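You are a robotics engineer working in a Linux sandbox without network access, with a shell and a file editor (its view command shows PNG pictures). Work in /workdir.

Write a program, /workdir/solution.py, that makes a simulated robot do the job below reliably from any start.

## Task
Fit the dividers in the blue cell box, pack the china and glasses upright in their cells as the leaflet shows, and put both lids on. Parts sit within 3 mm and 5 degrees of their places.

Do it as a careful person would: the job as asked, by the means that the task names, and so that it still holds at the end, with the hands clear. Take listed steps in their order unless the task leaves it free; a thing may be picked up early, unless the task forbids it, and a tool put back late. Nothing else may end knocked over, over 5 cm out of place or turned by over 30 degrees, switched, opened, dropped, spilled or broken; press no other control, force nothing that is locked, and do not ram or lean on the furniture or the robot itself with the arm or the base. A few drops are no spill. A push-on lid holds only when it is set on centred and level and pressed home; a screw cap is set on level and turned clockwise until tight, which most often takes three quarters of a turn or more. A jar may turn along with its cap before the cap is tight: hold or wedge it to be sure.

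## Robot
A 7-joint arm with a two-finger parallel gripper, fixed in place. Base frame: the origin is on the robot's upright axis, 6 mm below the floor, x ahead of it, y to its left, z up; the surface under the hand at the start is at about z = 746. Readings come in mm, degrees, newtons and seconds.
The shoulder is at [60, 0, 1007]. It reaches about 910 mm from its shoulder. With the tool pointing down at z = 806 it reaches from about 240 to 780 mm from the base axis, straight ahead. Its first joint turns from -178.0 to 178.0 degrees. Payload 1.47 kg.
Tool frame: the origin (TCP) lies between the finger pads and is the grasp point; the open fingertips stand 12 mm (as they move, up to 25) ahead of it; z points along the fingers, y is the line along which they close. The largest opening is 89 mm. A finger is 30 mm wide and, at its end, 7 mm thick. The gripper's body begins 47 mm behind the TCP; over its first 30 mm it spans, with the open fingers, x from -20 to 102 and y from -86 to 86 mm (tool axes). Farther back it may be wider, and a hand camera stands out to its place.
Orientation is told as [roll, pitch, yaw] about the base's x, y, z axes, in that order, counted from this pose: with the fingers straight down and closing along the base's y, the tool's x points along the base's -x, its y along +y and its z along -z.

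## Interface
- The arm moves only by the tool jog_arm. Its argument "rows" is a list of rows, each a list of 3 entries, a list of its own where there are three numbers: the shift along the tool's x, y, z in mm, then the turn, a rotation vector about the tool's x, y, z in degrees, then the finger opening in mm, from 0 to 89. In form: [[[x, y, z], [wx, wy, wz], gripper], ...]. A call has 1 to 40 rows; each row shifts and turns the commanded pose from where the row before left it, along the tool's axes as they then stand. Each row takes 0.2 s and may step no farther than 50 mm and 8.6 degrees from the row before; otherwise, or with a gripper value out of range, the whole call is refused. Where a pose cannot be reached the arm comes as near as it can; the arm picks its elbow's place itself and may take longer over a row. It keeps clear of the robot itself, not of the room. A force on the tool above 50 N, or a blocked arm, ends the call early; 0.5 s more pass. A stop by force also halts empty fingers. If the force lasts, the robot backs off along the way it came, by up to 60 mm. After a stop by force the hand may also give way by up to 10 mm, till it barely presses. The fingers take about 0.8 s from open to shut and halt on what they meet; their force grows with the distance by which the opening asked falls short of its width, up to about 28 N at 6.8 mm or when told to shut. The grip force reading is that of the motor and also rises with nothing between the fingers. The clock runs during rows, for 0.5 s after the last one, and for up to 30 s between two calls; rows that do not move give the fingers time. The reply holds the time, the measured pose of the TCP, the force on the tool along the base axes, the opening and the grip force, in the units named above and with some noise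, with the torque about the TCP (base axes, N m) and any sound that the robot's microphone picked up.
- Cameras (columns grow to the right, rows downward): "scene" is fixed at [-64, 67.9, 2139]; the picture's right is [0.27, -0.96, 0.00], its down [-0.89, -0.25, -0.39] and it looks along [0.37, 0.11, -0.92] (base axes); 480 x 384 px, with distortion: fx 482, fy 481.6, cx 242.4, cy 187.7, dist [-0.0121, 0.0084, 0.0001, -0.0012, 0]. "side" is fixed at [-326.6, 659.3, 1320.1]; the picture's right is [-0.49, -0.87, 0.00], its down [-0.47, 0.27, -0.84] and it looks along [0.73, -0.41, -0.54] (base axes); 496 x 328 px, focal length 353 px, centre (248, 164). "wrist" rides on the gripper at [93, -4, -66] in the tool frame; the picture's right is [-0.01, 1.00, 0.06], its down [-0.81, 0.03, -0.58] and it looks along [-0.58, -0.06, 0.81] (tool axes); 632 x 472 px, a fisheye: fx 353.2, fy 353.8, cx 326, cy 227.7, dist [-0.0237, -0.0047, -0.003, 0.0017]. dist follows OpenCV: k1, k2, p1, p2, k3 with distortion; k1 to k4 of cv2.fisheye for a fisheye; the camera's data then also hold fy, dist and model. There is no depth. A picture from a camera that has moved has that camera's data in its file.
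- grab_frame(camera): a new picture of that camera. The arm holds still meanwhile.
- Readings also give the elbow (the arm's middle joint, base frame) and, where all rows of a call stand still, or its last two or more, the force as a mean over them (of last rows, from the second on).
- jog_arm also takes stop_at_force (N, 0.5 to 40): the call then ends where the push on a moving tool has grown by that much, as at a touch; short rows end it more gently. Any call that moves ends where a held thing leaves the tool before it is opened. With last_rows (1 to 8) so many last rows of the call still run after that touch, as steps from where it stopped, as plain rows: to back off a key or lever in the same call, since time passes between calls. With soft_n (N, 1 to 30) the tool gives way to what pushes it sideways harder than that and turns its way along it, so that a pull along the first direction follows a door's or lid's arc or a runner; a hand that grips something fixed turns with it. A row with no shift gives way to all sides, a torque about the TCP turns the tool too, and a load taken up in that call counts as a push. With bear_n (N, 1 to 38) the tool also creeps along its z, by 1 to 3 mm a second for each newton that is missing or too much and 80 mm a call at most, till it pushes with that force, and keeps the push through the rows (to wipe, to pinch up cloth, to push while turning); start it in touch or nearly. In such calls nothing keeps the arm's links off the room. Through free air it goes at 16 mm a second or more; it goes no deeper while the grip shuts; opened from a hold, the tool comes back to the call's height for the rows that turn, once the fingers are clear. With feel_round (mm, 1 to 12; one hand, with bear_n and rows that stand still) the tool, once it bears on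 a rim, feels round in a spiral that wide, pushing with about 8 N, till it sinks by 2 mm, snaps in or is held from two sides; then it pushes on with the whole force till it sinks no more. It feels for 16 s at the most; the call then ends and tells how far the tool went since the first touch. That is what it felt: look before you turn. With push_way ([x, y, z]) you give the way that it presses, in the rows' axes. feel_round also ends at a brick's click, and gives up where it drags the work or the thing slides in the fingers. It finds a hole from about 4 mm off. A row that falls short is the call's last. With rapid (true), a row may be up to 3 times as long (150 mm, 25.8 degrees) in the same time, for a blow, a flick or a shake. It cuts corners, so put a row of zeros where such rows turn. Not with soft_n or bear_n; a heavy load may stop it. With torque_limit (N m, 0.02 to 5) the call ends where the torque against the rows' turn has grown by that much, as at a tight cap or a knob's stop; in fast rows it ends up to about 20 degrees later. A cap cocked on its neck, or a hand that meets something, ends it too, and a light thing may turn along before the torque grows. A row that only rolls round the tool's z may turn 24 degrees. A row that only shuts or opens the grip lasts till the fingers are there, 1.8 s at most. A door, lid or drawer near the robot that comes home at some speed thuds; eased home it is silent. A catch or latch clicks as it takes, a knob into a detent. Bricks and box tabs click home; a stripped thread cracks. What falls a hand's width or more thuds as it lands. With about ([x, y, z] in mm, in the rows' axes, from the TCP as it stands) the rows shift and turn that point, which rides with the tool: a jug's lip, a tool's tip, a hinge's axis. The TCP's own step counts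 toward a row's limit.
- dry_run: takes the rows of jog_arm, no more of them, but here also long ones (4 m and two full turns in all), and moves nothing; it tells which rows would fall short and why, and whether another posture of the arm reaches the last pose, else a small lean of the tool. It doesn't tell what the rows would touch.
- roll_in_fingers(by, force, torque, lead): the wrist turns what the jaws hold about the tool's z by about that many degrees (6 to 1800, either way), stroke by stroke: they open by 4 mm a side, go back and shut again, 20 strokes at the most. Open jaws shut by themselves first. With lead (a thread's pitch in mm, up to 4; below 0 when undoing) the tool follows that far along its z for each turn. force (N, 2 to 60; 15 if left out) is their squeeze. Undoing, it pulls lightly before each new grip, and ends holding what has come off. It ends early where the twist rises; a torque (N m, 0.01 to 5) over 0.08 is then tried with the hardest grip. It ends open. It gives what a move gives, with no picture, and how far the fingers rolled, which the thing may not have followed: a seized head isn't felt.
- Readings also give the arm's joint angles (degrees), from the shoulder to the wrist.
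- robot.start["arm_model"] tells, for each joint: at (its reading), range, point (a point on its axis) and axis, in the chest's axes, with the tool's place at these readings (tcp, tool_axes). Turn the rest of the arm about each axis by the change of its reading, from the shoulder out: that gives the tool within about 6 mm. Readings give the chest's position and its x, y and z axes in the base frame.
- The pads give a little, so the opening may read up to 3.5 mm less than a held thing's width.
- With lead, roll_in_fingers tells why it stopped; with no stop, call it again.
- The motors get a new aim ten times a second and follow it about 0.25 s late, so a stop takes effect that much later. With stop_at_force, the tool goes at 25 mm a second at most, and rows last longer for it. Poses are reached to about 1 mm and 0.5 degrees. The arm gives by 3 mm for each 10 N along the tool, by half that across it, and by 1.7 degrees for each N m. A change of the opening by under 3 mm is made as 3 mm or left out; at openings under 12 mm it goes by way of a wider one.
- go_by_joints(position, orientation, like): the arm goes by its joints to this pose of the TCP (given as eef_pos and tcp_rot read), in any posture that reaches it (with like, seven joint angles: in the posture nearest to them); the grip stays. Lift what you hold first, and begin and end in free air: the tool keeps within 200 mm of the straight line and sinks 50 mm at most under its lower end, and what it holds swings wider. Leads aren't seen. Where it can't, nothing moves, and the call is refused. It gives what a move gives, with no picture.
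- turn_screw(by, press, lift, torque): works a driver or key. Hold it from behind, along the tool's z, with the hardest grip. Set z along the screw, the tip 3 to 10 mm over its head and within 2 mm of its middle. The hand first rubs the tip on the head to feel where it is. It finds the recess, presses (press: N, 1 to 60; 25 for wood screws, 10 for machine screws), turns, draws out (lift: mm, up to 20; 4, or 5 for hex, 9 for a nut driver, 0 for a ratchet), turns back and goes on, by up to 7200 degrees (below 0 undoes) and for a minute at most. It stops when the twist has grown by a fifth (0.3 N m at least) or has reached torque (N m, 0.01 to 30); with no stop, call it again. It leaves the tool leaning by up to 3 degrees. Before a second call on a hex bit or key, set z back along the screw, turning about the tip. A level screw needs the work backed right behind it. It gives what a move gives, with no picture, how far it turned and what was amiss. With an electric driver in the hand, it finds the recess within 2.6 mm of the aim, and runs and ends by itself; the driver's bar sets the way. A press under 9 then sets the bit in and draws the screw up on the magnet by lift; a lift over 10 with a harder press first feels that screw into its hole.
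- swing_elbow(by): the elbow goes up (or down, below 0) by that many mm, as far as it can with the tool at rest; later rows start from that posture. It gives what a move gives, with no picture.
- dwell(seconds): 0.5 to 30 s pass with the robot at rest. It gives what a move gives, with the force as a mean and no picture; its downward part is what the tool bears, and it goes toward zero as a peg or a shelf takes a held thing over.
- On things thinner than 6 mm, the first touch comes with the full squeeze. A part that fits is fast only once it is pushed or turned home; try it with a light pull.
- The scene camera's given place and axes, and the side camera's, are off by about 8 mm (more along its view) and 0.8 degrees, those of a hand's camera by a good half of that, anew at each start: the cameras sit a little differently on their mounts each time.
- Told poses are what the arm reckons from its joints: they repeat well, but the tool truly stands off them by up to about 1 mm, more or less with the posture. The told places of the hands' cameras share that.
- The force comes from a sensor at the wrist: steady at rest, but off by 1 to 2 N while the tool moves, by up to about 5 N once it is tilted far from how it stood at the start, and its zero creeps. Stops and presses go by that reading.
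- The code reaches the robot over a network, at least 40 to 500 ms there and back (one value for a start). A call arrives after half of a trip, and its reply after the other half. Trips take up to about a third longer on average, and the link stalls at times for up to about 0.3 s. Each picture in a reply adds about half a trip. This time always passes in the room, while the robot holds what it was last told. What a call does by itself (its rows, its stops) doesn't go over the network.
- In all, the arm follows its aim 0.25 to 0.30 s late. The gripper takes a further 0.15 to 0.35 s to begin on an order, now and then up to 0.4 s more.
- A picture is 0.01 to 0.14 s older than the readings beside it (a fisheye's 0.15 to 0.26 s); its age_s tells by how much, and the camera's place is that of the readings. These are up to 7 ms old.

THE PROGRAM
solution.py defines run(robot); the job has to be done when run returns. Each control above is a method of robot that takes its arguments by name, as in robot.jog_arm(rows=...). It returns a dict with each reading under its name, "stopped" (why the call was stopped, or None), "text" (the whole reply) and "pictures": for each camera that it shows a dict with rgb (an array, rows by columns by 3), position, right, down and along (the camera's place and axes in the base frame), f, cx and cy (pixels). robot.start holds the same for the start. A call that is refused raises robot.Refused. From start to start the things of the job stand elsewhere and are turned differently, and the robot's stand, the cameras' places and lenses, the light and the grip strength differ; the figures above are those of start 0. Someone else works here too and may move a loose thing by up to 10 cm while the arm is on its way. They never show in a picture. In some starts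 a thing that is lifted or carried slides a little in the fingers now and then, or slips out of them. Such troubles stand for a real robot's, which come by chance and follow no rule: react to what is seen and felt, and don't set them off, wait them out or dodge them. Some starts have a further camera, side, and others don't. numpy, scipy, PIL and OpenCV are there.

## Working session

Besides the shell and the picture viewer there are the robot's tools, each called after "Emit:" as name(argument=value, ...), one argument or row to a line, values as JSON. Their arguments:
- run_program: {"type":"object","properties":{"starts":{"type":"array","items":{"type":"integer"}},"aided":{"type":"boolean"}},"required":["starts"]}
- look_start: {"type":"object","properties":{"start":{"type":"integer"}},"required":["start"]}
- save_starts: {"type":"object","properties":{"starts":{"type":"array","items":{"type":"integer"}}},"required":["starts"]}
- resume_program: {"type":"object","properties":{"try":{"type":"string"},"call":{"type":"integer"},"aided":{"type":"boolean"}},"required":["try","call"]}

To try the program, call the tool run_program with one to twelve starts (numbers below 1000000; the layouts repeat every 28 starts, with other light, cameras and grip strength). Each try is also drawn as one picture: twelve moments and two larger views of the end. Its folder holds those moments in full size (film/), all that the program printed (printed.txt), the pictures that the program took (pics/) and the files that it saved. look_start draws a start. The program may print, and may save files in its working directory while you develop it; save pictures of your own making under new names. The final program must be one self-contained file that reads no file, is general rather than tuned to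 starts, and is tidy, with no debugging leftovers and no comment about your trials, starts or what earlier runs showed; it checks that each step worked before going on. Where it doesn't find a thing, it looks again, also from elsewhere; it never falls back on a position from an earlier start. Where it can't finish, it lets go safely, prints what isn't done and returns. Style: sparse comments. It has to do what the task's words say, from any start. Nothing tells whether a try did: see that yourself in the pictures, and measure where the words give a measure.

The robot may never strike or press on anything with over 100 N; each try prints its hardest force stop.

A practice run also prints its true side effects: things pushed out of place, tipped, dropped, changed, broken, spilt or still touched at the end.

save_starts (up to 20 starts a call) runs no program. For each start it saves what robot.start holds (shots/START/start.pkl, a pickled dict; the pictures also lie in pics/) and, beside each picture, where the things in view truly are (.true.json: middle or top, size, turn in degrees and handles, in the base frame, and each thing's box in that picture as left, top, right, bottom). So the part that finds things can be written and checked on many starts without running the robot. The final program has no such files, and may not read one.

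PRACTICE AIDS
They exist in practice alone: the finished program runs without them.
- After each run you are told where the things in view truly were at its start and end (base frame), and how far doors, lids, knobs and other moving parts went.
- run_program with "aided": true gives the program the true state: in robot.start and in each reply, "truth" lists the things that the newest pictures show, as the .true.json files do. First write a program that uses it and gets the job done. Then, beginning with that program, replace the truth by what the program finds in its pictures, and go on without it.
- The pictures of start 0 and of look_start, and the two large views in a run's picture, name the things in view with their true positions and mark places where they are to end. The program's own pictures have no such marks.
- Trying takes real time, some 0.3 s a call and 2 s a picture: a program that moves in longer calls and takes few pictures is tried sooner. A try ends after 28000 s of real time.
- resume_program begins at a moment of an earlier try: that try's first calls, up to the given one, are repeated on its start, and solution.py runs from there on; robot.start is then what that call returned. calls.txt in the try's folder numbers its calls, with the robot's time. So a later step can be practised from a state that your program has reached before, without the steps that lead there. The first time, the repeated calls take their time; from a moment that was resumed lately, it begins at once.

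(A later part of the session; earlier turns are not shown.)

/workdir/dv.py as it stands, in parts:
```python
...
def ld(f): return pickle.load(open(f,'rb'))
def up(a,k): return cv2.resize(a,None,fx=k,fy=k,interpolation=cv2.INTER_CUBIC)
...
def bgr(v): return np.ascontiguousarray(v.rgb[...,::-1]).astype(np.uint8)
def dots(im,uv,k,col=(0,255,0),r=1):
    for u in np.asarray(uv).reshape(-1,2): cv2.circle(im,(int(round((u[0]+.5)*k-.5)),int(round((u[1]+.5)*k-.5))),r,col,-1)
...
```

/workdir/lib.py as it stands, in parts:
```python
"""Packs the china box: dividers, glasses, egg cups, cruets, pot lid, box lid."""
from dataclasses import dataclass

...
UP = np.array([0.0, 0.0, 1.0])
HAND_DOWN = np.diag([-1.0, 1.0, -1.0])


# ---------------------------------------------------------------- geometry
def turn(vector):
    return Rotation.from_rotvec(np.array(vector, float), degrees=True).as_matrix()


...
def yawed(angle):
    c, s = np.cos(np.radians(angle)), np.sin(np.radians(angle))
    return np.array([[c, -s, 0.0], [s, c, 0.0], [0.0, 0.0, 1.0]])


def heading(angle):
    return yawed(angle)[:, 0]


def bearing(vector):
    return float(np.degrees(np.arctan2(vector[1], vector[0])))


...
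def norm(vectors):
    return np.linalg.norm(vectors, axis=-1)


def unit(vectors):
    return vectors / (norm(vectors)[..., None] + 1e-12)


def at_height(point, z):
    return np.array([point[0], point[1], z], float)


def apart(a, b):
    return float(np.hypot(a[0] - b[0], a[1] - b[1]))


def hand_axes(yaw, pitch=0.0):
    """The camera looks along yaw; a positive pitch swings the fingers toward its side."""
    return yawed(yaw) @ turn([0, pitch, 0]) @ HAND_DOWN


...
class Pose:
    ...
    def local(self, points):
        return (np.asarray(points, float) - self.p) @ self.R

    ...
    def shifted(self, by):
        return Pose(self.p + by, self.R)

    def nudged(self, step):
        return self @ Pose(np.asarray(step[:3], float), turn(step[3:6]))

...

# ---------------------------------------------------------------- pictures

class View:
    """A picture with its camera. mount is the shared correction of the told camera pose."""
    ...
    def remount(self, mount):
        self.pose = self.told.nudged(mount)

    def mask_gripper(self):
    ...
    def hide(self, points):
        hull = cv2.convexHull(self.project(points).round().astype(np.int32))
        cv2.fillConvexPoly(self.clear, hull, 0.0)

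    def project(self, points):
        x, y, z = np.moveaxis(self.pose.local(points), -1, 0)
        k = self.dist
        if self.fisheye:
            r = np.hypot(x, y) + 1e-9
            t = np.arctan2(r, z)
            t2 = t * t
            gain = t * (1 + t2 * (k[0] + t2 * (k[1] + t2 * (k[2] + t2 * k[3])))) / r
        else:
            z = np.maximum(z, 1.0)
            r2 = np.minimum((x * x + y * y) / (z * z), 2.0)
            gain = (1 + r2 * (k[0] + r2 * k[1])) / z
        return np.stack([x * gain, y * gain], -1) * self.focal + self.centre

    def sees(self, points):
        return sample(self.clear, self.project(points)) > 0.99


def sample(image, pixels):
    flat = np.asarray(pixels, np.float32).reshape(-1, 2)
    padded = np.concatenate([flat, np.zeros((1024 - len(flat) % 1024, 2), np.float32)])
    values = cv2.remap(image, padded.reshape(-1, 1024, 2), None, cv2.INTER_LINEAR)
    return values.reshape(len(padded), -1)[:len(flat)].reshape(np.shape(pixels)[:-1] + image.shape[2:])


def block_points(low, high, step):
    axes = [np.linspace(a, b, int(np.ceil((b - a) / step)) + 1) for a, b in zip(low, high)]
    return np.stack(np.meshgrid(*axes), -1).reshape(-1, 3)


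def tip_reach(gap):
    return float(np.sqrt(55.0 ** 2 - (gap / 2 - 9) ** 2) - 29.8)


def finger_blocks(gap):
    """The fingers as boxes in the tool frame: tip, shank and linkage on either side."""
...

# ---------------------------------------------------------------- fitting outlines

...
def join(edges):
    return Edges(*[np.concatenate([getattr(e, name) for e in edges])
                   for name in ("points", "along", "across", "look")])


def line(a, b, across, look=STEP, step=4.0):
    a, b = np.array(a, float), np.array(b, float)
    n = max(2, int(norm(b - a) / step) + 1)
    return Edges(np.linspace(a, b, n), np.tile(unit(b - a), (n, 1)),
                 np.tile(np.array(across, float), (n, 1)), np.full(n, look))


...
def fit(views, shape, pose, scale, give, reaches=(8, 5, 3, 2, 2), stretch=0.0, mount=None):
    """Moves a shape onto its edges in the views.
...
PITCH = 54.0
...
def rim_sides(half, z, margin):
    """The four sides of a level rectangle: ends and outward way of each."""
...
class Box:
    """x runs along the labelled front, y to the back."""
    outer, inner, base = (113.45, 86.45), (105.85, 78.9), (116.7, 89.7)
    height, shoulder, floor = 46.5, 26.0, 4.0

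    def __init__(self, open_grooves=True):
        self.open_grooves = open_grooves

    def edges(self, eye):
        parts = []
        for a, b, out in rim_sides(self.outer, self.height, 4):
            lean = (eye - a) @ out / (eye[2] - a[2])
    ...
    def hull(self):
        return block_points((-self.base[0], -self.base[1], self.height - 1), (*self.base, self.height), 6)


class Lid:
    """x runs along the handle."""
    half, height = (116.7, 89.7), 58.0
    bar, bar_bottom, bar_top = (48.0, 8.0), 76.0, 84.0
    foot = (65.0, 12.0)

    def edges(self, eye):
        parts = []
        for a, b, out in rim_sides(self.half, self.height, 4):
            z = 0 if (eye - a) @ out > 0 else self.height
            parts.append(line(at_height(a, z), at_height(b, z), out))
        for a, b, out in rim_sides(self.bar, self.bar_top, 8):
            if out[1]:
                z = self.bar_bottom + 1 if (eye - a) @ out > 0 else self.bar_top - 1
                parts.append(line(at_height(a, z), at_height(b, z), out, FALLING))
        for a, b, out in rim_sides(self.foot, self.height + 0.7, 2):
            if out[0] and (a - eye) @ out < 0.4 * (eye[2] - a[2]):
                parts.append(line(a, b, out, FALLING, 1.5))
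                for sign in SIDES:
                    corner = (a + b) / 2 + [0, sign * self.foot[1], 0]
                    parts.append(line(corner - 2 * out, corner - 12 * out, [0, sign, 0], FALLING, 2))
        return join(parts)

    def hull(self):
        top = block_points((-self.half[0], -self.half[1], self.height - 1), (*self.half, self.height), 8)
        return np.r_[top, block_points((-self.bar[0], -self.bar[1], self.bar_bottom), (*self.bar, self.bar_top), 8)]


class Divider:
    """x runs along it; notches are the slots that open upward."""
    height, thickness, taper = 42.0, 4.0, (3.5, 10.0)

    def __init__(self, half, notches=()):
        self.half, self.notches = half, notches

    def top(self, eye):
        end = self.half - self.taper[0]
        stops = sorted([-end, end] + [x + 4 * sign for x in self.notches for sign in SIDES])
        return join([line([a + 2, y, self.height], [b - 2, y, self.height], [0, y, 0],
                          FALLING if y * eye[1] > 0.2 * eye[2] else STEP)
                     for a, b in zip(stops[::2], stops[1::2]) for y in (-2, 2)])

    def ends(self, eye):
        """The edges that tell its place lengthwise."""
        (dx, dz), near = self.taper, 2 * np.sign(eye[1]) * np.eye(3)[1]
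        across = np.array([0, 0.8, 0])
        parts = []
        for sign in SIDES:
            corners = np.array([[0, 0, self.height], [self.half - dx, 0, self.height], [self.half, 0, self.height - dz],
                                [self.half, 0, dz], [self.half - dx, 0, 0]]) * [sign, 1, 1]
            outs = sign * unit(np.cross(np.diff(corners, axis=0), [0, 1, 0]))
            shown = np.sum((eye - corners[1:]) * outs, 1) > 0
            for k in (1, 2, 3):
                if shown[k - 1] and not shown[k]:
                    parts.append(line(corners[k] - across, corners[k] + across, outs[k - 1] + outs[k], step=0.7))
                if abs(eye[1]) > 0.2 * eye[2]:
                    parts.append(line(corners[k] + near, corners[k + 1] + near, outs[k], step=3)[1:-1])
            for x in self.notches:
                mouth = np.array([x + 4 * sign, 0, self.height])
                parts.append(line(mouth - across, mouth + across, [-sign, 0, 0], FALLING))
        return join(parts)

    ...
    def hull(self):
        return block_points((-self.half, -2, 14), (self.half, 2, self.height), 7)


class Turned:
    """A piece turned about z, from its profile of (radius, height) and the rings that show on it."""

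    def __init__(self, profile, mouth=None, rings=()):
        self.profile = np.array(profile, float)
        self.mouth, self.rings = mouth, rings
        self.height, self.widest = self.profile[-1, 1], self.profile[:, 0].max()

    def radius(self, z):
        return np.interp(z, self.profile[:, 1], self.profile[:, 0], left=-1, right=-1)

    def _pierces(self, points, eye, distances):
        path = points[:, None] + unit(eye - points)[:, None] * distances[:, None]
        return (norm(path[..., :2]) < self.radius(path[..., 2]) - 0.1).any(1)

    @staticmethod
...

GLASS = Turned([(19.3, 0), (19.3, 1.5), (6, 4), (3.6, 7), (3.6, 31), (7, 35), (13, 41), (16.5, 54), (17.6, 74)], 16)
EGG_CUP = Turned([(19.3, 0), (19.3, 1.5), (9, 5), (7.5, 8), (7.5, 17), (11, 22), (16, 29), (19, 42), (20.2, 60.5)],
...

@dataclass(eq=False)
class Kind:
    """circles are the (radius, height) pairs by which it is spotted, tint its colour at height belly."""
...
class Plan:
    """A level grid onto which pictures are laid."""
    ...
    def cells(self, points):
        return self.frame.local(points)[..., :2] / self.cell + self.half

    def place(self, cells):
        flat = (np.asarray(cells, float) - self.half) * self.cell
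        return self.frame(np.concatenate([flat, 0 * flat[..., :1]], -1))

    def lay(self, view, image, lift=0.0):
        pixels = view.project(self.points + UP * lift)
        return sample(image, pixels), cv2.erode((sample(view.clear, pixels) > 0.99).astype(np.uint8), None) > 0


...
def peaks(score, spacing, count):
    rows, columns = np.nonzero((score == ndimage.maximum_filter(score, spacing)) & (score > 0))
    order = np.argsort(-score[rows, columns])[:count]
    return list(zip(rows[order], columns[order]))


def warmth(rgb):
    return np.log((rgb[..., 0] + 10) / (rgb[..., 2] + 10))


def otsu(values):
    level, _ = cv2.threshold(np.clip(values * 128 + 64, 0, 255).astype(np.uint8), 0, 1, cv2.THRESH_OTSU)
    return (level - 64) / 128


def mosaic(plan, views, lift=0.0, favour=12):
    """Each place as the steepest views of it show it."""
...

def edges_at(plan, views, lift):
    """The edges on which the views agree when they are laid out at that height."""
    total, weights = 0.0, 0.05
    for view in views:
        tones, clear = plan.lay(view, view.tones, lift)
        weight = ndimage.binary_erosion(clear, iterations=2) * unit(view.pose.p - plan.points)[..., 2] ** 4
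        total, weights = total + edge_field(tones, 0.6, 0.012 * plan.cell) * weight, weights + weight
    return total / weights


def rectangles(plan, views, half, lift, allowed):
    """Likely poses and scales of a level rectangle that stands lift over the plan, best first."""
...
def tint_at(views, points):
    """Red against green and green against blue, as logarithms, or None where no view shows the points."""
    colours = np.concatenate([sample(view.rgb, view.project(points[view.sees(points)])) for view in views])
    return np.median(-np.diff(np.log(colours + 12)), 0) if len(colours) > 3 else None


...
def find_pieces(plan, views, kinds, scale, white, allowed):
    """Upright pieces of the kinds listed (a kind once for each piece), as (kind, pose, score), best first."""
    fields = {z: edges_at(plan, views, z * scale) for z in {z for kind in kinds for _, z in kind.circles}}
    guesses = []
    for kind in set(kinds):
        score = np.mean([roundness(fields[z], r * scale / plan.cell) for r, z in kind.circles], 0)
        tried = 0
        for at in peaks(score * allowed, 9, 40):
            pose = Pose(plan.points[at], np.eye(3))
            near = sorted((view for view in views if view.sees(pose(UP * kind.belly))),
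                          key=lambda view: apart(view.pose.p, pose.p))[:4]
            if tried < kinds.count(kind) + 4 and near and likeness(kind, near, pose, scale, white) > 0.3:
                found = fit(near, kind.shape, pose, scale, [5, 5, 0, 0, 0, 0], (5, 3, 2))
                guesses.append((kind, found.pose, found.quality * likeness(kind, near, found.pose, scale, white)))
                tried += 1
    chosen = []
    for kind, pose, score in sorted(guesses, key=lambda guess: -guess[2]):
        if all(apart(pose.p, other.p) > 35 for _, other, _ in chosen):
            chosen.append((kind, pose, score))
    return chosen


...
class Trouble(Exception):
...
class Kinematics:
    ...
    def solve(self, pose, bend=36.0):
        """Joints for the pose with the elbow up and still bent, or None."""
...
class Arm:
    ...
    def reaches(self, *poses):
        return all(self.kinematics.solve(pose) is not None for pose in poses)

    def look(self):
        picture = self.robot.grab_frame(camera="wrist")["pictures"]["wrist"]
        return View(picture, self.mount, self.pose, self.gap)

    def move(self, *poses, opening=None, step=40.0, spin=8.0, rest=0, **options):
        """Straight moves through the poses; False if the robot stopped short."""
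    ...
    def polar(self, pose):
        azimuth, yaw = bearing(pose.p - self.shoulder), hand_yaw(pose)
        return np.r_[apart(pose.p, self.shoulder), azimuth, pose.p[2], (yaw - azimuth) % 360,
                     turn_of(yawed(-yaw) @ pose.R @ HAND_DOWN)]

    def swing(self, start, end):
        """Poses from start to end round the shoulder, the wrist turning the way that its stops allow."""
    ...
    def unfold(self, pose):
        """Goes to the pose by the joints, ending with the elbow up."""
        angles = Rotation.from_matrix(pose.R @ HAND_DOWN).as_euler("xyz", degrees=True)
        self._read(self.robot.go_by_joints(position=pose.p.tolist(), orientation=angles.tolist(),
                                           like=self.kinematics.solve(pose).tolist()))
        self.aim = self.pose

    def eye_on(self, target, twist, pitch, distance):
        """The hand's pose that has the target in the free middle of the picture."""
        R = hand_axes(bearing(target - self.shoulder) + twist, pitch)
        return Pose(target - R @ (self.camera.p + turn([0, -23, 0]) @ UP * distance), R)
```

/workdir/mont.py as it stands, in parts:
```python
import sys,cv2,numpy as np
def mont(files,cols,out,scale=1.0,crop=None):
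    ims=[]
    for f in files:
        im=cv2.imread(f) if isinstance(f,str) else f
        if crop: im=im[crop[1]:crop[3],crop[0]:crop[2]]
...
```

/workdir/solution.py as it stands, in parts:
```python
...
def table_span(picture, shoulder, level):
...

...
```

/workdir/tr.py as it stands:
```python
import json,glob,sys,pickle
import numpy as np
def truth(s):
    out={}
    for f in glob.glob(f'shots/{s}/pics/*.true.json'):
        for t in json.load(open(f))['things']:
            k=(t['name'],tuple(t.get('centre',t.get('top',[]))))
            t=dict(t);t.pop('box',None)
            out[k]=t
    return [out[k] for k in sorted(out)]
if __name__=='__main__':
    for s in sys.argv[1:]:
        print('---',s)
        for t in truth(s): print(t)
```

```bash
cd /workdir && python3 - <<'E'
p='parts/10_view.py'; s=open(p).read()
s=s.replace('''    def project(self, points):''','''    def without(self, clouds):
        view = copy.copy(self)
        view.clear = self.clear.copy()
        for cloud in clouds:
            view.hide(cloud)
        return view

    def project(self, points):''')
a=s.index("def block_points("); b=s.index("# ---------------------------------------------------------------- fitting outlines")
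hand=s[a:b]; s=s[:a]+s[b:]
open(p,'w').write(s)
open('parts/05_hand.py','w').write("# ---------------------------------------------------------------- the hand\n\n"+hand+'''def hand_blocks(gap):
    return finger_blocks(gap) + [(np.array([-25, -50, -77]), np.array([108, 50, -45])),
                                 (np.array([-50, -55, -220]), np.array([120, 55, -77]))]


def distance_to(blocks, points):
    return min(np.min(norm(np.maximum(np.maximum(low - points, points - high), 0)), initial=99.0)
               for low, high in blocks)


def pinch(point, R, depth, width):
    """The hand's pose with that point between the pads, depth behind their tips."""
    return Pose(point + R[:, 2] * (depth - tip_reach(width)), R)


''')
p='parts/00_head.py'; s=open(p).read()
s=s.replace("from dataclasses import dataclass","import copy\nfrom dataclasses import dataclass")
open(p,'w').write(s)

p='parts/20_shapes.py'; s=open(p).read()
s=s.replace('''    outer, inner, base = (113.45, 86.45), (105.85, 78.9), (116.7, 89.7)
''','''    name = "box"
    outer, inner, half = (113.45, 86.45), (105.85, 78.9), (116.7, 89.7)
''').replace('''        return block_points((-self.base[0], -self.base[1], self.height - 1), (*self.base, self.height), 6)
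''','''        rims = (self.inner, self.height), (self.outer, self.height), (self.half, self.shoulder), (self.half, 0)
        return np.concatenate([line(a, b, out, step=6).points for half, z in rims for a, b, out in rim_sides(half, z, 0)])
''')
s=s.replace('''    half, height = (116.7, 89.7), 58.0
''','''    name = "box lid"
    half, height = (116.7, 89.7), 58.0
    width, turns = 16.0, (0,)
''').replace('''        top = block_points((-self.half[0], -self.half[1], self.height - 1), (*self.half, self.height), 8)
        return np.r_[top, block_points((-self.bar[0], -self.bar[1], self.bar_bottom), (*self.bar, self.bar_top), 8)]
''','''        rims = [(self.half, z) for z in (0, 30, self.height)] + [(self.bar, self.bar_top), ((80, 50), self.height)]
        return np.concatenate([line(a, b, out, step=6).points for half, z in rims for a, b, out in rim_sides(half, z, 0)])

    def grips(self, pose, scale, azimuth):
        middle = pose(UP * (self.bar_bottom + self.bar_top) / 2 * scale)
        for flip, pitch, roll in itertools.product((0, 180), range(0, 41, 8), range(-30, 31, 6)):
            R = hand_axes(pose.yaw + flip, pitch) @ turn([roll, 0, 0])
            yield pitch + 3 * abs(roll), pinch(middle, R, 8, self.width * scale)
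''')
s=s.replace('''    height, thickness, taper = 42.0, 4.0, (3.5, 10.0)

    def __init__(self, half, notches=()):
        self.half, self.notches = half, notches
''','''    height, taper = 42.0, (3.5, 10.0)
    width, turns = 4.0, (0, 180)

    def __init__(self, name, length, holds, notches=()):
        self.name, self.end, self.holds, self.notches = name, length / 2, holds, notches
        self.half = (self.end, self.width / 2)
''').replace("end = self.half - self.taper[0]","end = self.end - self.taper[0]").replace('''[self.half - dx, 0, self.height], [self.half, 0, self.height - dz],
                                [self.half, 0, dz], [self.half - dx, 0, 0]]''','''[self.end - dx, 0, self.height], [self.end, 0, self.height - dz],
                                [self.end, 0, dz], [self.end - dx, 0, 0]]''').replace('''        return block_points((-self.half, -2, 14), (self.half, 2, self.height), 7)
''','''        return block_points((-self.end, -2, 0), (self.end, 2, self.height), 9)

    def grips(self, pose, scale, azimuth):
        for flip, x, pitch in itertools.product((0, 180), self.holds, range(0, 33, 8)):
            point = pose(np.array([x, 0, self.height]) * scale)
            yield pitch + abs(x) / 2, pinch(point, hand_axes(pose.yaw + flip, pitch), 18, self.width)
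''')
s=s.replace('''    """A piece turned about z, from its profile of (radius, height) and the rings that show on it."""

    def __init__(self, profile, mouth=None, rings=()):
        self.profile = np.array(profile, float)
        self.mouth, self.rings = mouth, rings
        self.height, self.widest = self.profile[-1, 1], self.profile[:, 0].max()
''','''    """A piece turned about z.

    profile and circles hold (radius, height) pairs: its outline, and the circles by which it is spotted.
    tint, give or take spread, is its colour at the height belly. The fingertips go down to the height hold.
    """
    name: str
    profile: list
    circles: list
    belly: float
    tint: tuple
    spread: tuple
    hold: float
    mouth: float = 0.0
    rings: tuple = ()
    turns = range(0, 360, 15)

    def __post_init__(self):
        self.profile = np.array(self.profile, float)
        self.height, self.half = self.profile[-1, 1], (self.profile[:, 0].max(),) * 2
        self.width = 2 * self.radius(np.linspace(self.hold + 2, self.height, 20)).max()
''').replace("class Turned:","@dataclass(eq=False)\nclass Turned:")
a=s.index("GLASS = Turned(")
s=s[:a].rstrip('\n')+'''

    def grips(self, pose, scale, azimuth):
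        depth = (self.height - self.hold) * scale
        for twist, pitch in itertools.product(range(45, 316, 15), range(0, 57, 8)):
            if pitch == 0 or abs(twist - 180) <= 45:
                R = hand_axes(azimuth + twist, pitch)
                yield pitch + abs(twist - 180) / 40, pinch(pose(UP * self.height * scale), R, depth, self.width * scale)


LID = Lid()
LONG = Divider("long divider", 219.4, holds=(0, -27, 27, -54, 54), notches=(-PITCH, 0, PITCH))
SHORT = Divider("short divider", 165.6, holds=(0, -52, 52))
GLASS = Turned("glass", [(19.3, 0), (19.3, 1.5), (6, 4), (3.6, 7), (3.6, 31), (7, 35), (13, 41), (16.5, 54), (17.6, 74)],
               circles=[(19.3, 4), (17, 74)], belly=55, tint=(0.8, -0.05), spread=(0.3, 0.3), hold=56, mouth=16)
EGG_CUP = Turned("egg cup", [(19.3, 0), (19.3, 1.5), (9, 5), (7.5, 8), (7.5, 17), (11, 22), (16, 29), (19, 42), (20.2, 60.5)],
                 circles=[(19.3, 4), (19, 59)], belly=42, tint=(-0.03, -0.06), spread=(0.1, 0.1), hold=47.5,
                 mouth=17.8, rings=(49, 55))
SALT = Turned("salt shaker", [(19, 0), (20, 3), (19, 26), (14.6, 47), (14.8, 61.5), (8, 69.5)],
              circles=[(20, 4), (19, 24), (14.8, 59)], belly=18, tint=(-0.05, -0.33), spread=(0.15, 0.2), hold=49,
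              rings=(47, 61.5))
PEPPER = replace(SALT, name="pepper shaker", tint=(0.08, 0.14), spread=(0.12, 0.15))
VASE = Turned("vase", [(14, 0), (19.7, 13), (19, 29), (9.5, 49), (9.3, 67), (12, 74.5)],
              circles=[(19.3, 24), (10.5, 74)], belly=25, tint=(-0.36, 0.15), spread=(0.15, 0.2), hold=57, mouth=9)
POT = Turned("pot", [(18, 0), (20, 3), (20, 56.5)],
             circles=[(20, 4), (18.5, 59)], belly=30, tint=(0.24, 0.85), spread=(0.2, 0.4), hold=46.5, mouth=17.5)
POT_LID = Turned("pot lid", [(16.5, 0), (16.5, 5.4), (20.3, 5.5), (20.3, 7.5), (4.5, 11.5), (4.5, 13.5), (7, 19.5), (7, 22.5), (5.5, 24.3)],
                 circles=[(20.3, 4), (7, 24)], belly=7, tint=(0.12, 0.5), spread=(0.15, 0.4), hold=13.5)


'''
open(p,'w').write(s)
p='parts/00_head.py'; s=open(p).read()
s=s.replace("from dataclasses import dataclass","import itertools\nfrom dataclasses import dataclass, replace")
open(p,'w').write(s)
p='parts/30_find.py'; s=open(p).read()
s=s.replace("kind.shape","kind").replace("kind","shape")
s=s.replace('''def edges_at(''','''def table_span(view, shoulder):
    """The first and last bearing from the shoulder at which the scene camera shows the wooden top."""
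    azimuths = np.arange(-160, 161, 2.0)
    points = [[at_height(shoulder + r * heading(a), ROUGH_TABLE) for a in azimuths] for r in range(400, 900, 20)]
    warm = warmth(cv2.GaussianBlur(view.rgb, (0, 0), 1))
    wooden = azimuths[np.sum(sample(warm, view.project(points)) > otsu(warm), 0) >= 3]
    return wooden.min(), wooden.max()


def largest_outline(mask, opening):
    mask = cv2.morphologyEx(mask.astype(np.uint8), cv2.MORPH_OPEN, np.ones((opening, opening)))
    outlines, _ = cv2.findContours(mask, cv2.RETR_EXTERNAL, cv2.CHAIN_APPROX_SIMPLE)
    return max(outlines, key=cv2.contourArea, default=None)


def table_and_leaflet(plan, views, known, shoulder):
    """The corners of the table top, and points on the leaflet, which leans back from its foot."""
    picture, seen = mosaic(plan, [view.without(known) for view in views])
    warm = warmth(cv2.blur(picture, (3, 3)))
    wood = seen & (warm > otsu(warm[seen]))
    corners = cv2.boxPoints(cv2.minAreaRect(largest_outline(wood, 7)))
    sheet = largest_outline(plan.inside(plan.place(corners), 30) & seen & ~wood, 11)
    if sheet is None:
        return plan.place(corners), np.zeros((0, 3))
    outline = plan.place(cv2.approxPolyDP(cv2.convexHull(sheet), 3, True)[:, 0])
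    back = heading(bearing(outline.mean(0) - shoulder))
    sides = [(a, b) for a, b in zip(outline, np.roll(outline, 1, 0)) if ((a + b) / 2 - outline.mean(0)) @ back < 0]
    a, b = max(sides, key=lambda side: abs(np.cross(side[1] - side[0], back)[2]))
    slope = np.cross(UP, unit(b - a))
    slope = UP + 0.55 * slope * np.sign(slope @ back)
    foot = line(a - 15 * unit(b - a), b + 15 * unit(b - a), UP, step=12).points
    return plan.place(corners), np.concatenate([foot + slope * z for z in range(0, 280, 12)])


def edges_at(''')
s=s.replace('''    def lay(self, view''','''    def inside(self, points, margin=0.0):
        """The cells that lie at least margin within the points' hull; a margin below 0 widens it."""
        mask = np.zeros(self.points.shape[:2], np.uint8)
        if len(points):
            cv2.fillConvexPoly(mask, cv2.convexHull(self.cells(points).round().astype(np.int32)), 1)
        depth = cv2.distanceTransform(mask, cv2.DIST_L2, 5) - cv2.distanceTransform(1 - mask, cv2.DIST_L2, 5)
        return depth > margin / self.cell

    def lay(self, view''')
open(p,'w').write(s)
p='parts/00_head.py'; s=open(p).read()
s=s.replace("HAND_DOWN = np.diag([-1.0, 1.0, -1.0])\n","HAND_DOWN = np.diag([-1.0, 1.0, -1.0])\nROUGH_TABLE = 742.0\n")
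open(p,'w').write(s)

p='parts/50_arm.py'; s=open(p).read()
s=s.rstrip('\n')+'''

    def vantage(self, eye, target):
        """A pose within reach that has the camera at eye, or nearer the shoulder, and the target in view."""
        present = self.polar(self.aim)[3]
        for inward in range(0, 400, 40):
            at = eye - inward * heading(bearing(eye - self.shoulder))
            options = []
            for twist, pitch in itertools.product(range(50, 311, 20), range(-20, 61, 10)):
                R = hand_axes(bearing(at - self.shoulder) + twist, pitch)
                x, y, z = unit(target - at) @ R
                off = np.hypot((np.degrees(np.arctan2(-x, z)) - 23) / 10, np.degrees(np.arcsin(y)) / 25)
                if off < 1:
                    options.append((off + abs(twist - present) / 200, Pose(at - R @ self.camera.p, R)))
            for _, pose in sorted(options, key=lambda option: option[0]):
                if self.reaches(pose):
                    return pose
        raise Trouble("no place to look from")


'''
s=s.replace('''        return all(self.kinematics.solve(pose) is not None for pose in poses)''','''        return all(25 < self.polar(pose)[3] < 335 and self.kinematics.solve(pose) is not None for pose in poses)''')
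open(p,'w').write(s)
E
cat > parts/60_job.py <<'E'
# ---------------------------------------------------------------- the job

def seat(column, row, yaw=0.0, z=Box.floor):
    return Pose(np.array([column * PITCH, row * PITCH, z]), yawed(yaw))


COLUMNS = (-1.5, -0.5, 0.5, 1.5)
STEPS = ([(LONG, seat(0, row)) for row in (0.5, -0.5)]
         + [(SHORT, seat(column, 0, 90)) for column in (0, -1, 1)]
         + [(GLASS, seat(column, 1)) for column in COLUMNS]
         + [(EGG_CUP, seat(column, 0)) for column in COLUMNS]
         + [(shape, seat(column, -1)) for shape, column in zip((SALT, PEPPER, VASE, POT), COLUMNS)]
         + [(POT_LID, seat(COLUMNS[-1], -1, z=Box.floor + POT.height - 5.5)), (LID, seat(0, 0, z=Box.shoulder))])


@dataclass(eq=False)
class Thing:
    shape: object
    pose: Pose
    packed: bool = False


class Bench:
    """What is known of the table and the things on it, and the means to look at them."""

    def __init__(self, robot):
        self.robot, self.arm = robot, Arm(robot)
        self.level, self.scale = ROUGH_TABLE, 1.0
        self.things, self.fixtures = [], np.zeros((0, 3))
        self.box = self.held = self.grip = self.white = self.corners = self.leaflet = None

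    def cloud(self, thing):
        pose = self.arm.pose @ self.grip if thing is self.held else thing.pose
        return pose(hull_of(thing.shape) * self.scale)

    def obstacles(self, *but):
        return np.concatenate([self.fixtures] + [self.cloud(thing) for thing in self.things if thing not in but])

    def room(self, hand, gap, points):
        blocks = hand_blocks(gap)
        lowest = min(hand(np.where(hand.R[2] > 0, low, high))[2] for low, high in blocks)
        return min(lowest - self.level, distance_to(blocks, hand.local(points[norm(points - hand.p) < 280])))

    def raised(self, hand, grip=None, shape=None):
        """The hand's pose lifted till it, and what it holds, pass over everything on the table."""
        hang = 30.0 if shape is None else hand.p[2] - (hand @ grip)(hull_of(shape) * self.scale)[:, 2].min()
        return Pose(at_height(hand.p, max(hand.p[2], self.level + LID.bar_top * self.scale + 18 + hang)), hand.R)

    def travel(self, goal, opening=None):
        arm, load = self.arm, (self.grip, self.held.shape) if self.held else ()
        start, end = self.raised(arm.aim, *load), self.raised(goal, *load)
        for radius in (900, 620, 540, 460):
            inner = [pose.shifted(heading(bearing(pose.p - arm.shoulder)) * min(0, radius - apart(pose.p, arm.shoulder)))
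                     for pose in (start, end)]
            path = arm.swing(*inner)
            if all(self.passes(pose) for pose in path) and arm.reaches(*path[::2]):
                break
        if start.p[2] > arm.aim.p[2] + 1:
            arm.move(start)
        arm.move(inner[0], *path, end, opening=opening)
        if not self.held and abs(arm.joints[2]) > 30 and arm.reaches(end):
            arm.unfold(end)
        return arm.move(goal, rest=1)

    def passes(self, hand):
        if self.held:
            half = np.array([*self.held.shape.half, 0]) * self.scale
            if distance_to([(-half, half + UP * 90)], (hand @ self.grip).local(self.fixtures)) < 20:
                return False
        return self.room(hand, 89, self.fixtures) > 20

    def look_from(self, pose):
        self.travel(pose, None if self.held else 89)
        return self.arm.look()

    def survey(self):
        arm = self.arm
        first, last = table_span(View(self.robot.start["pictures"]["scene"]), arm.shoulder)
        poses = [arm.eye_on(at_height(arm.shoulder + 570 * heading(azimuth), self.level), 270, 21, 430)
                 for azimuth in np.linspace(last - 12, first + 12, 7)]
        arm.move(Pose(at_height(arm.pose.p, self.level + 350), arm.pose.R))
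        arm.unfold(poses[0])
        views = [self.look_from(pose) for pose in poses]
        self.azimuth = (first + last) / 2
        self.find_box(views)
        self.calibrate(views)
        self.find_lid(views)
        self.map_table(views)
        self.find_china(views)
        self.read_label()
        self.find_rack(views)

    def whole_plan(self, cell):
        return Plan(at_height(self.arm.shoulder + 650 * heading(self.azimuth), self.level), (480, 850), cell, self.azimuth)

    def find_box(self, views):
        plan = self.whole_plan(4)
        picture, seen = mosaic(plan, views)
        warm = warmth(picture)
        fits = [fit(nearest(views, pose.p, 3), Box(), pose, scale, [20, 20, 15, 0, 0, 5], (10, 8, 6, 4, 3, 2), 0.06)
                for pose, scale in rectangles(plan, views, (110, 83), 48, seen & (warm > np.percentile(warm[seen], 10)))]
        best = max(fits, key=lambda found: found.quality)
        self.box, self.scale = Thing(Box(), best.pose), best.scale
        self.things.append(self.box)

    def calibrate(self, views):
        """Views all round the box give its pose and size, the table's height and the camera's true seat."""
        arm, box = self.arm, self.box
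        poses = [arm.eye_on(box.pose(UP * 40), *way) for way in
                 ((295, -10, 290), (250, 35, 290), (180, 0, 330), (180, 20, 250), (110, 35, 290), (65, -10, 290))]
        close = [self.look_from(pose) for pose in poses if arm.reaches(pose)]
        found = fit(close + nearest(views, box.pose.p, 3), box.shape, box.pose, self.scale, [10, 10, 10, 0, 0, 3],
                    (10, 7, 5, 3, 2, 2, 2), 0.05, arm.mount)
        box.pose, self.scale, self.level, arm.mount = found.pose, found.scale, found.pose.p[2], found.mount
        views += close
        for view in views:
            view.remount(arm.mount)
            view.mask_gripper()
        self.white = tint_at(close, box.pose(block_points((-60, -40, 4), (60, 40, 4), 20)))
        note("box", box.pose.p, box.pose.yaw, self.scale, arm.mount, found.quality)

    def find_lid(self, views):
        plan = self.whole_plan(4)
        picture, seen = mosaic(plan, views)
        warm = cv2.blur(warmth(picture), (31, 31))
        blue = seen & (warm < np.percentile(warm[seen], 2))
        fits = [fit(nearest(views, pose.p, 3), LID, pose, self.scale, [20, 20, 0, 0, 0, 5], (12, 8, 6, 4, 3, 2))
                for pose, _ in rectangles(plan, views, LID.half, LID.height * self.scale, blue)]
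        best = max(fits, key=lambda found: found.quality)
        pose = best.pose if best.pose.local(self.arm.shoulder)[1] < 0 else best.pose.nudged([0, 0, 0, 0, 0, 180])
        self.things.append(Thing(LID, pose))
        note("lid", pose.p, pose.yaw, best.quality)

    def map_table(self, views):
        known = [self.cloud(thing) for thing in self.things]
        self.corners, self.leaflet = table_and_leaflet(self.whole_plan(4), views, known, self.arm.shoulder)
        sides = sorted(zip(self.corners, np.roll(self.corners, 1, 0)), key=lambda side: apart(sum(side) / 2, self.arm.shoulder))
        walls = [line(a, b, UP, step=25).points + 40 * unit((a + b) / 2 - self.corners.mean(0)) + UP * z
                 for a, b in sides[1:] for z in range(50, 400, 40)]
        self.fixtures = np.concatenate([self.leaflet] + walls)

    def open_table(self, plan):
        allowed = plan.inside(self.corners, -15) & ~plan.inside(self.leaflet, -5)
        for thing in self.things:
            if thing is not self.held and not thing.packed:
                allowed &= ~plan.inside(self.cloud(thing), -5)
        return allowed

    def find_china(self, views):
        plan = self.whole_plan(2)
        missing = [shape for shape, _ in STEPS if isinstance(shape, Turned)]
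        for shape, pose, score in find_pieces(plan, views, missing, self.scale, self.white, self.open_table(plan)):
            if shape in missing and score > 0.35:
                missing.remove(shape)
                self.things.append(Thing(shape, pose))
        note("missing", [shape.name for shape in missing])

    def read_label(self):
        """Turns the box's frame so that the labelled side is its front."""
        box = self.box
        if box.pose.local(self.arm.shoulder)[1] > 0:
            box.pose = box.pose.nudged([0, 0, 0, 0, 0, 180])
        for sideways in (0, 0, 90, 90, -90, -90):
            view = self.look_from(self.arm.vantage(box.pose([sideways, -240, 290]), box.pose([0, -60, 20])))
            view = view.without(self.cloud(thing) for thing in self.things if thing is not box)
            wall = block_points((-100, -Box.half[1], 7), (100, -Box.half[1], 19), 3)
            points = box.pose(wall * self.scale)
            light, seen = sample(view.rgb, view.project(points))[:, 0], view.sees(points)
            middle, ends = light[seen & (abs(wall[:, 0]) < 45)], light[seen & (abs(wall[:, 0]) > 55)]
            note("label", len(middle), len(ends), np.median(middle), np.median(ends))
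            if min(len(middle), len(ends)) > 20 and np.median(middle) > 1.5 * np.median(ends) + 5:
                return
            box.pose = box.pose.nudged([0, 0, 0, 0, 0, 180])
        raise Trouble("the box's label was not found")

    def find_rack(self, views):
        plan = self.whole_plan(2)
        stripes = ndimage.gaussian_filter(edges_at(plan, views, 45 * self.scale) * self.open_table(plan), 20)
        at = peaks(np.abs(stripes), 25, 1)[0]
        self.find_dividers(plan.points[at], plan.frame.yaw + np.degrees(np.angle(stripes[at])) / 2)

    def find_dividers(self, centre, across):
        self.things = [thing for thing in self.things if thing.packed or not isinstance(thing.shape, Divider)]
        views = [self.look_from(self.arm.vantage(centre + UP * 290 + heading(across) * offset, centre + UP * 30))
                 for offset in (-110, 0, 110)]
        plan = Plan(centre, 220, 1)
        missing = [shape for shape, _ in STEPS if isinstance(shape, Divider)][sum(thing.packed for thing in self.things):]
        for shape, pose, score in find_dividers(plan, views, self.scale, self.open_table(plan)):
            note("divider", shape.name, pose.p, pose.yaw, score)
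            if shape in missing and score > 0.2:
                missing.remove(shape)
                self.things.append(Thing(shape, pose))


def nearest(views, point, count):
    return sorted(views, key=lambda view: apart(view.pose.p, point))[:count]


@functools.lru_cache(maxsize=None)
def hull_of(shape):
    return shape.hull()


E
sed -i 's/^import itertools/import functools\nimport itertools/' parts/00_head.py
cat > dbg_tail.py <<'E'

import pickle
def note(*a):
    def f(x):
        if isinstance(x,(float,np.floating)): return f'{x:.2f}'
        if isinstance(x,np.ndarray): return '['+' '.join(f'{v:.1f}' for v in x.ravel())+']'
        return str(x)
    with open('log.txt','a') as o: o.write(f'#{_n[0]} '+' '.join(map(f,a))+'\n')
_n=[0]
def _look(self):
    p=dict(self.robot.grab_frame(camera='wrist')['pictures']['wrist']); _n[0]+=1
    p.update(eef=self.reply['eef_pos'],rot=self.reply['tcp_rot'],gap=self.gap,q=self.joints,mount=self.mount)
    b=_bench[0]
    p['state']=dict(scale=b.scale,level=b.level,white=b.white,things=[(t.shape.name,t.pose.p,t.pose.R,t.packed,t is b.held) for t in b.things],grip=b.grip and (b.grip.p,b.grip.R),corners=b.corners,leaflet=b.leaflet)
    pickle.dump(p,open(f'k{_n[0]:03d}.pkl','wb'))
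    return View(p,self.mount,self.pose,self.gap)
Arm.look=_look
_bench=[None]; _init=Bench.__init__
def _binit(self,robot): _bench[0]=self; _init(self,robot)
Bench.__init__=_binit
_rd=Arm._read
def _read(self,reply):
    _rd(self,reply)
    if reply is not self.robot.start: _n[0]+=1
    with open('moves.txt','a') as o: o.write(f"#{_n[0]} t={reply['t']} {reply['eef_pos']} {reply['tcp_rot']} F={self.force.round(1).tolist()} T={reply['wrist_torque']} gap={self.gap} gf={reply['grip_force']} q={self.joints.round().tolist()} {reply['stopped'] or ''} {[l for l in reply['text'].splitlines() if 'sound' in l or 'heard' in l or 'short' in l] or ''}\n")
Arm._read=_read
E
cat > dbg_run.py <<'E'
def run(robot):
    pickle.dump(robot.start, open('start.pkl', 'wb'))
    b=Bench(robot); b.survey()
E
./build.sh; cat lib.py dbg_tail.py dbg_run.py > solution.py; python3 -c "import solution"; df -h . | tail -1
```

```text
/dev/vda        252G  2.0G   80G   3% /
```

Emit:
run_program(
  starts=[5,13],
)

```text
start 5: the program ran to its end; ended at 88 s after 56 calls; force stops 0; side effects: none; picture: runs/010_start5/film.png
truly, at the start (base frame, mm): long divider middle [552.0, 151.0, 759.0], turned 138.0 degrees; long divider middle [518.0, 114.0, 759.0], turned 138.0 degrees; short divider middle [535.0, 132.0, 759.0], turned 138.0 degrees; short divider middle [502.0, 95.0, 759.0], turned 138.0 degrees; short divider middle [459.0, 69.0, 753.0], turned 126.0 degrees; cordial glass middle [181.0, 448.0, 769.0], turned -58.0 degrees; cordial glass middle [113.0, 511.0, 769.0], turned 163.0 degrees; cordial glass middle [70.0, 634.0, 769.0], turned 20.0 degrees; cordial glass middle [160.0, 383.0, 769.0], turned 157.0 degrees; egg cup middle [269.0, 552.0, 763.0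], turned 8.0 degrees; egg cup middle [32.0, 760.0, 763.0], turned 93.0 degrees; egg cup middle [301.0, 267.0, 763.0], turned -116.0 degrees; egg cup middle [303.0, 602.0, 763.0], turned -53.0 degrees; salt shaker middle [-83.0, 617.0, 767.0], turned -17.0 degrees; pepper shaker middle [-21.0, 533.0, 767.0], turned 38.0 degrees; posy vase middle [218.0, 710.0, 770.0], turned -104.0 degrees
truly, at the end (base frame, mm): long divider middle [552.0, 151.0, 759.0], turned 138.0 degrees; long divider middle [518.0, 114.0, 759.0], turned 138.0 degrees; short divider middle [535.0, 132.0, 759.0], turned 138.0 degrees; short divider middle [502.0, 95.0, 759.0], turned 138.0 degrees; short divider middle [459.0, 69.0, 753.0], turned 126.0 degrees; cordial glass middle [181.0, 448.0, 769.0], turned -58.0 degrees; cordial glass middle [113.0, 511.0, 769.0], turned 163.0 degrees; cordial glass middle [70.0, 634.0, 769.0], turned 20.0 degrees; cordial glass middle [160.0, 383.0, 769.0], turned 157.0 degrees; egg cup middle [269.0, 552.0, 763.0], turned 8.0 degrees; egg cup middle [32.0, 760.0, 763.0], turned 93.0 degrees; egg cup middle [301.0, 267.0, 763.0], turned -116.0 degrees; egg cup middle [303.0, 602.0, 763.0], turned -53.0 degrees; salt shaker middle [-83.0, 617.0, 767.0], turned -17.0 degrees; pepper shaker middle [-21.0, 533.0, 767.0], turned 38.0 degrees; posy vase middle [218.0, 710.0, 770.0], turned -104.0 degrees

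start 13: the program ran to its end; ended at 91 s after 55 calls; force stops 0; side effects: none; picture: runs/010_start13/film.png
truly, at the start (base frame, mm): long divider middle [614.0, 66.0, 771.0], turned 133.0 degrees; long divider middle [563.0, 20.0, 777.0], turned -50.0 degrees; short divider middle [583.0, 36.0, 777.0], turned 130.0 degrees; short divider middle [544.0, 4.0, 777.0], turned 130.0 degrees; short divider middle [525.0, -13.0, 777.0], turned 130.0 degrees; cordial glass middle [227.0, 685.0, 788.0], turned 39.0 degrees; cordial glass middle [205.0, 499.0, 788.0], turned -60.0 degrees; cordial glass middle [286.0, 566.0, 788.0], turned -118.0 degrees; cordial glass middle [249.0, 256.0, 788.0], turned -146.0 degrees; egg cup middle [253.0, 375.0, 781.0], turned 30.0 degrees; egg cup middle [134.0, 462.0, 781.0], turned 169.0 degrees; egg cup middle [301.0, 798.0, 781.0], turned -26.0 degrees; egg cup middle [199.0, 600.0, 781.0], turned -55.0 degrees; salt shaker middle [481.0, 148.0, 785.0], turned -160.0 degrees; pepper shaker middle [31.0, 671.0, 785.0], turned 43.0 degrees; posy vase middle [345.0, 480.0, 788.0], turned 145.0 degrees
truly, at the end (base frame, mm): long divider middle [614.0, 66.0, 771.0], turned 133.0 degrees; long divider middle [563.0, 20.0, 777.0], turned -50.0 degrees; short divider middle [583.0, 36.0, 777.0], turned 130.0 degrees; short divider middle [544.0, 4.0, 777.0], turned 130.0 degrees; short divider middle [525.0, -13.0, 777.0], turned 130.0 degrees; cordial glass middle [227.0, 685.0, 788.0], turned 39.0 degrees; cordial glass middle [205.0, 499.0, 788.0], turned -60.0 degrees; cordial glass middle [286.0, 566.0, 788.0], turned -118.0 degrees; cordial glass middle [249.0, 256.0, 788.0], turned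 -146.0 degrees; egg cup middle [253.0, 375.0, 781.0], turned 30.0 degrees; egg cup middle [134.0, 462.0, 781.0], turned 169.0 degrees; egg cup middle [301.0, 798.0, 781.0], turned -26.0 degrees; egg cup middle [199.0, 600.0, 781.0], turned -55.0 degrees; salt shaker middle [481.0, 148.0, 785.0], turned -160.0 degrees; pepper shaker middle [31.0, 671.0, 785.0], turned 43.0 degrees; posy vase middle [345.0, 480.0, 788.0], turned 145.0 degrees
```

```bash
cd /workdir && cat runs/010_start{5,13}/log.txt; cat >> dv.py <<'E'
SHAPES={s.name:s for s in (Box(),LID,LONG,SHORT,GLASS,EGG_CUP,SALT,PEPPER,VASE,POT,POT_LID)}
def kview(run,n):
    f=f'{run}/k{int(n):03d}.pkl'; p=ld(f); v=view(f,p['mount']); v.state=p['state']; return v
def overlay(v,k=1):
    im=up(bgr(v),k); st=v.state
    for name,p,R,packed,held in st['things']:
        P=v.hand@Pose(*st['grip']) if held else Pose(p,R)
        if norm(P.p-v.pose.p)>520: continue
        e=SHAPES[name].edges(P.local(v.pose.p)/st['scale'])
        dots(im,v.project(P(e.points*st['scale'])),k,(0,0,255) if held else (0,255,0),0 if k<1.5 else 1)
    if st['leaflet'] is not None: dots(im,v.project(st['leaflet']),k,(255,0,255),0)
    cv2.putText(im,v.name[1:4],(5,im.shape[0]-8),0,.7,(0,255,255),2)
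    return im
E
cat > show.py <<'E'
from dv import *
# show.py run cols scale n n n ...  (suffix r = raw)
run=glob.glob('runs/'+sys.argv[1]+'*')[0] if not os.path.isdir('runs/'+sys.argv[1]) else 'runs/'+sys.argv[1]; k=float(sys.argv[3])
ns=sys.argv[4:]
if len(ns)==1 and ':' in ns[0]:
    a,b=map(int,ns[0].split(':')); ns=[f[-7:-4] for f in sorted(glob.glob(run+'/k*.pkl')) if a<=int(f[-7:-4])<=b]
mont([up(bgr(kview(run,n[:-1])),k) if n[-1]=='r' else overlay(kview(run,n),k) for n in ns],int(sys.argv[2]),'v/m1.png')
E
python3 show.py 010_start5 2 1 44:56; tail -30 runs/010_start5/moves.txt | cut -c1-220 | awk '{print $1,$2,$3,$4,$5,$6,$7,$8,$17,$18,$19,$20,$21,$22,$23,$24}' | tail -12
```

```text
#43 box [383.5 398.2 733.5] 129.61 1.00 [-4.7 -0.6 2.8 -0.2 0.4 -0.1] 0.88
#43 lid [761.0 317.8 733.5] -100.87 0.61
#43 missing []
#46 label 150 160 98.76 28.42
#56 divider short divider [459.4 68.3 734.7] 126.34 0.78
#56 divider short divider [535.7 131.6 740.9] 137.69 0.72
#56 divider long divider [552.4 150.2 741.0] 137.68 0.55
#56 divider short divider [496.3 130.9 736.5] 137.69 0.19
#56 divider short divider [499.4 93.5 736.4] 137.64 0.19
#56 divider short divider [469.7 77.3 736.8] 137.67 0.15
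#56 divider short divider [476.9 97.4 737.8] 137.62 0.06
#56 divider short divider [613.6 235.4 736.7] 53.20 0.04
#43 box [408.9 316.5 749.7] 136.80 1.01 [-0.4 5.2 -7.3 -0.4 1.0 0.1] 0.88
#43 lid [745.5 188.2 749.7] -49.29 0.80
#43 missing ['pot lid']
#46 label 150 160 137.30 37.99
#55 divider short divider [582.1 36.1 756.0] 130.16 0.76
#55 divider short divider [543.4 3.7 756.3] 130.18 0.75
#55 divider long divider [562.8 19.9 756.2] 129.86 0.68
#55 divider long divider [613.5 66.3 750.0] 132.73 0.50
#55 divider short divider [591.3 69.6 751.6] 130.84 0.09
#55 divider short divider [520.0 -20.8 752.6] 130.24 0.05
#39 t=51.9 [289.9, 434.4, 956.0] [0.0, 35.1, 161.0] q=[51.0, 8.0, 27.0, 115.0, -42.0, 69.0, 116.0] 
#41 t=55.4 [412.0, 349.2, 973.6] [-0.1, -9.9, 116.2] q=[28.0, 3.0, 13.0, 114.0, 10.0, 61.0, 100.0] 
#42 t=56.5 [411.8, 349.3, 973.5] [-0.1, -9.8, 116.2] q=[28.0, 3.0, 13.0, 114.0, 10.0, 61.0, 100.0] 
#44 t=71.7 [297.7, 261.5, 979.6] [0.0, -10.3, 10.6] q=[46.0, -30.0, 4.0, 145.0, -5.0, 57.0, -138.0] 
#45 t=72.7 [297.8, 261.6, 979.7] [0.0, -10.3, 10.5] q=[46.0, -30.0, 4.0, 145.0, -5.0, 57.0, -138.0] 
#47 t=79.0 [438.5, 16.3, 919.0] [-0.1, 39.9, -103.1] q=[16.0, -13.0, -32.0, 144.0, 40.0, 57.0, -118.0] 
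#48 t=80.5 [438.6, 17.1, 918.8] [0.0, 39.9, -103.1] q=[-17.0, -11.0, -1.0, 143.0, 46.0, 62.0, -122.0] 
#49 t=81.5 [438.6, 16.9, 918.8] [0.0, 39.9, -103.1] q=[-17.0, -11.0, -1.0, 143.0, 46.0, 62.0, -122.0] 
#51 t=83.6 [516.3, 62.7, 935.0] [0.2, 20.0, -94.5] q=[-10.0, -1.0, 10.0, 125.0, 24.0, 56.0, -100.0] 
#52 t=84.6 [516.2, 62.5, 935.0] [0.2, 20.1, -94.5] q=[-10.0, -1.0, 10.0, 125.0, 24.0, 56.0, -100.0] 
#54 t=87.1 [539.7, 137.7, 963.4] [0.0, -0.2, -129.0] q=[-1.0, 6.0, 18.0, 110.0, -2.0, 64.0, -33.0] 
#55 t=88.2 [539.8, 137.5, 963.1] [0.0, -0.1, -129.0] q=[-1.0, 6.0, 18.0, 110.0, -2.0, 64.0, -33.0] 
```

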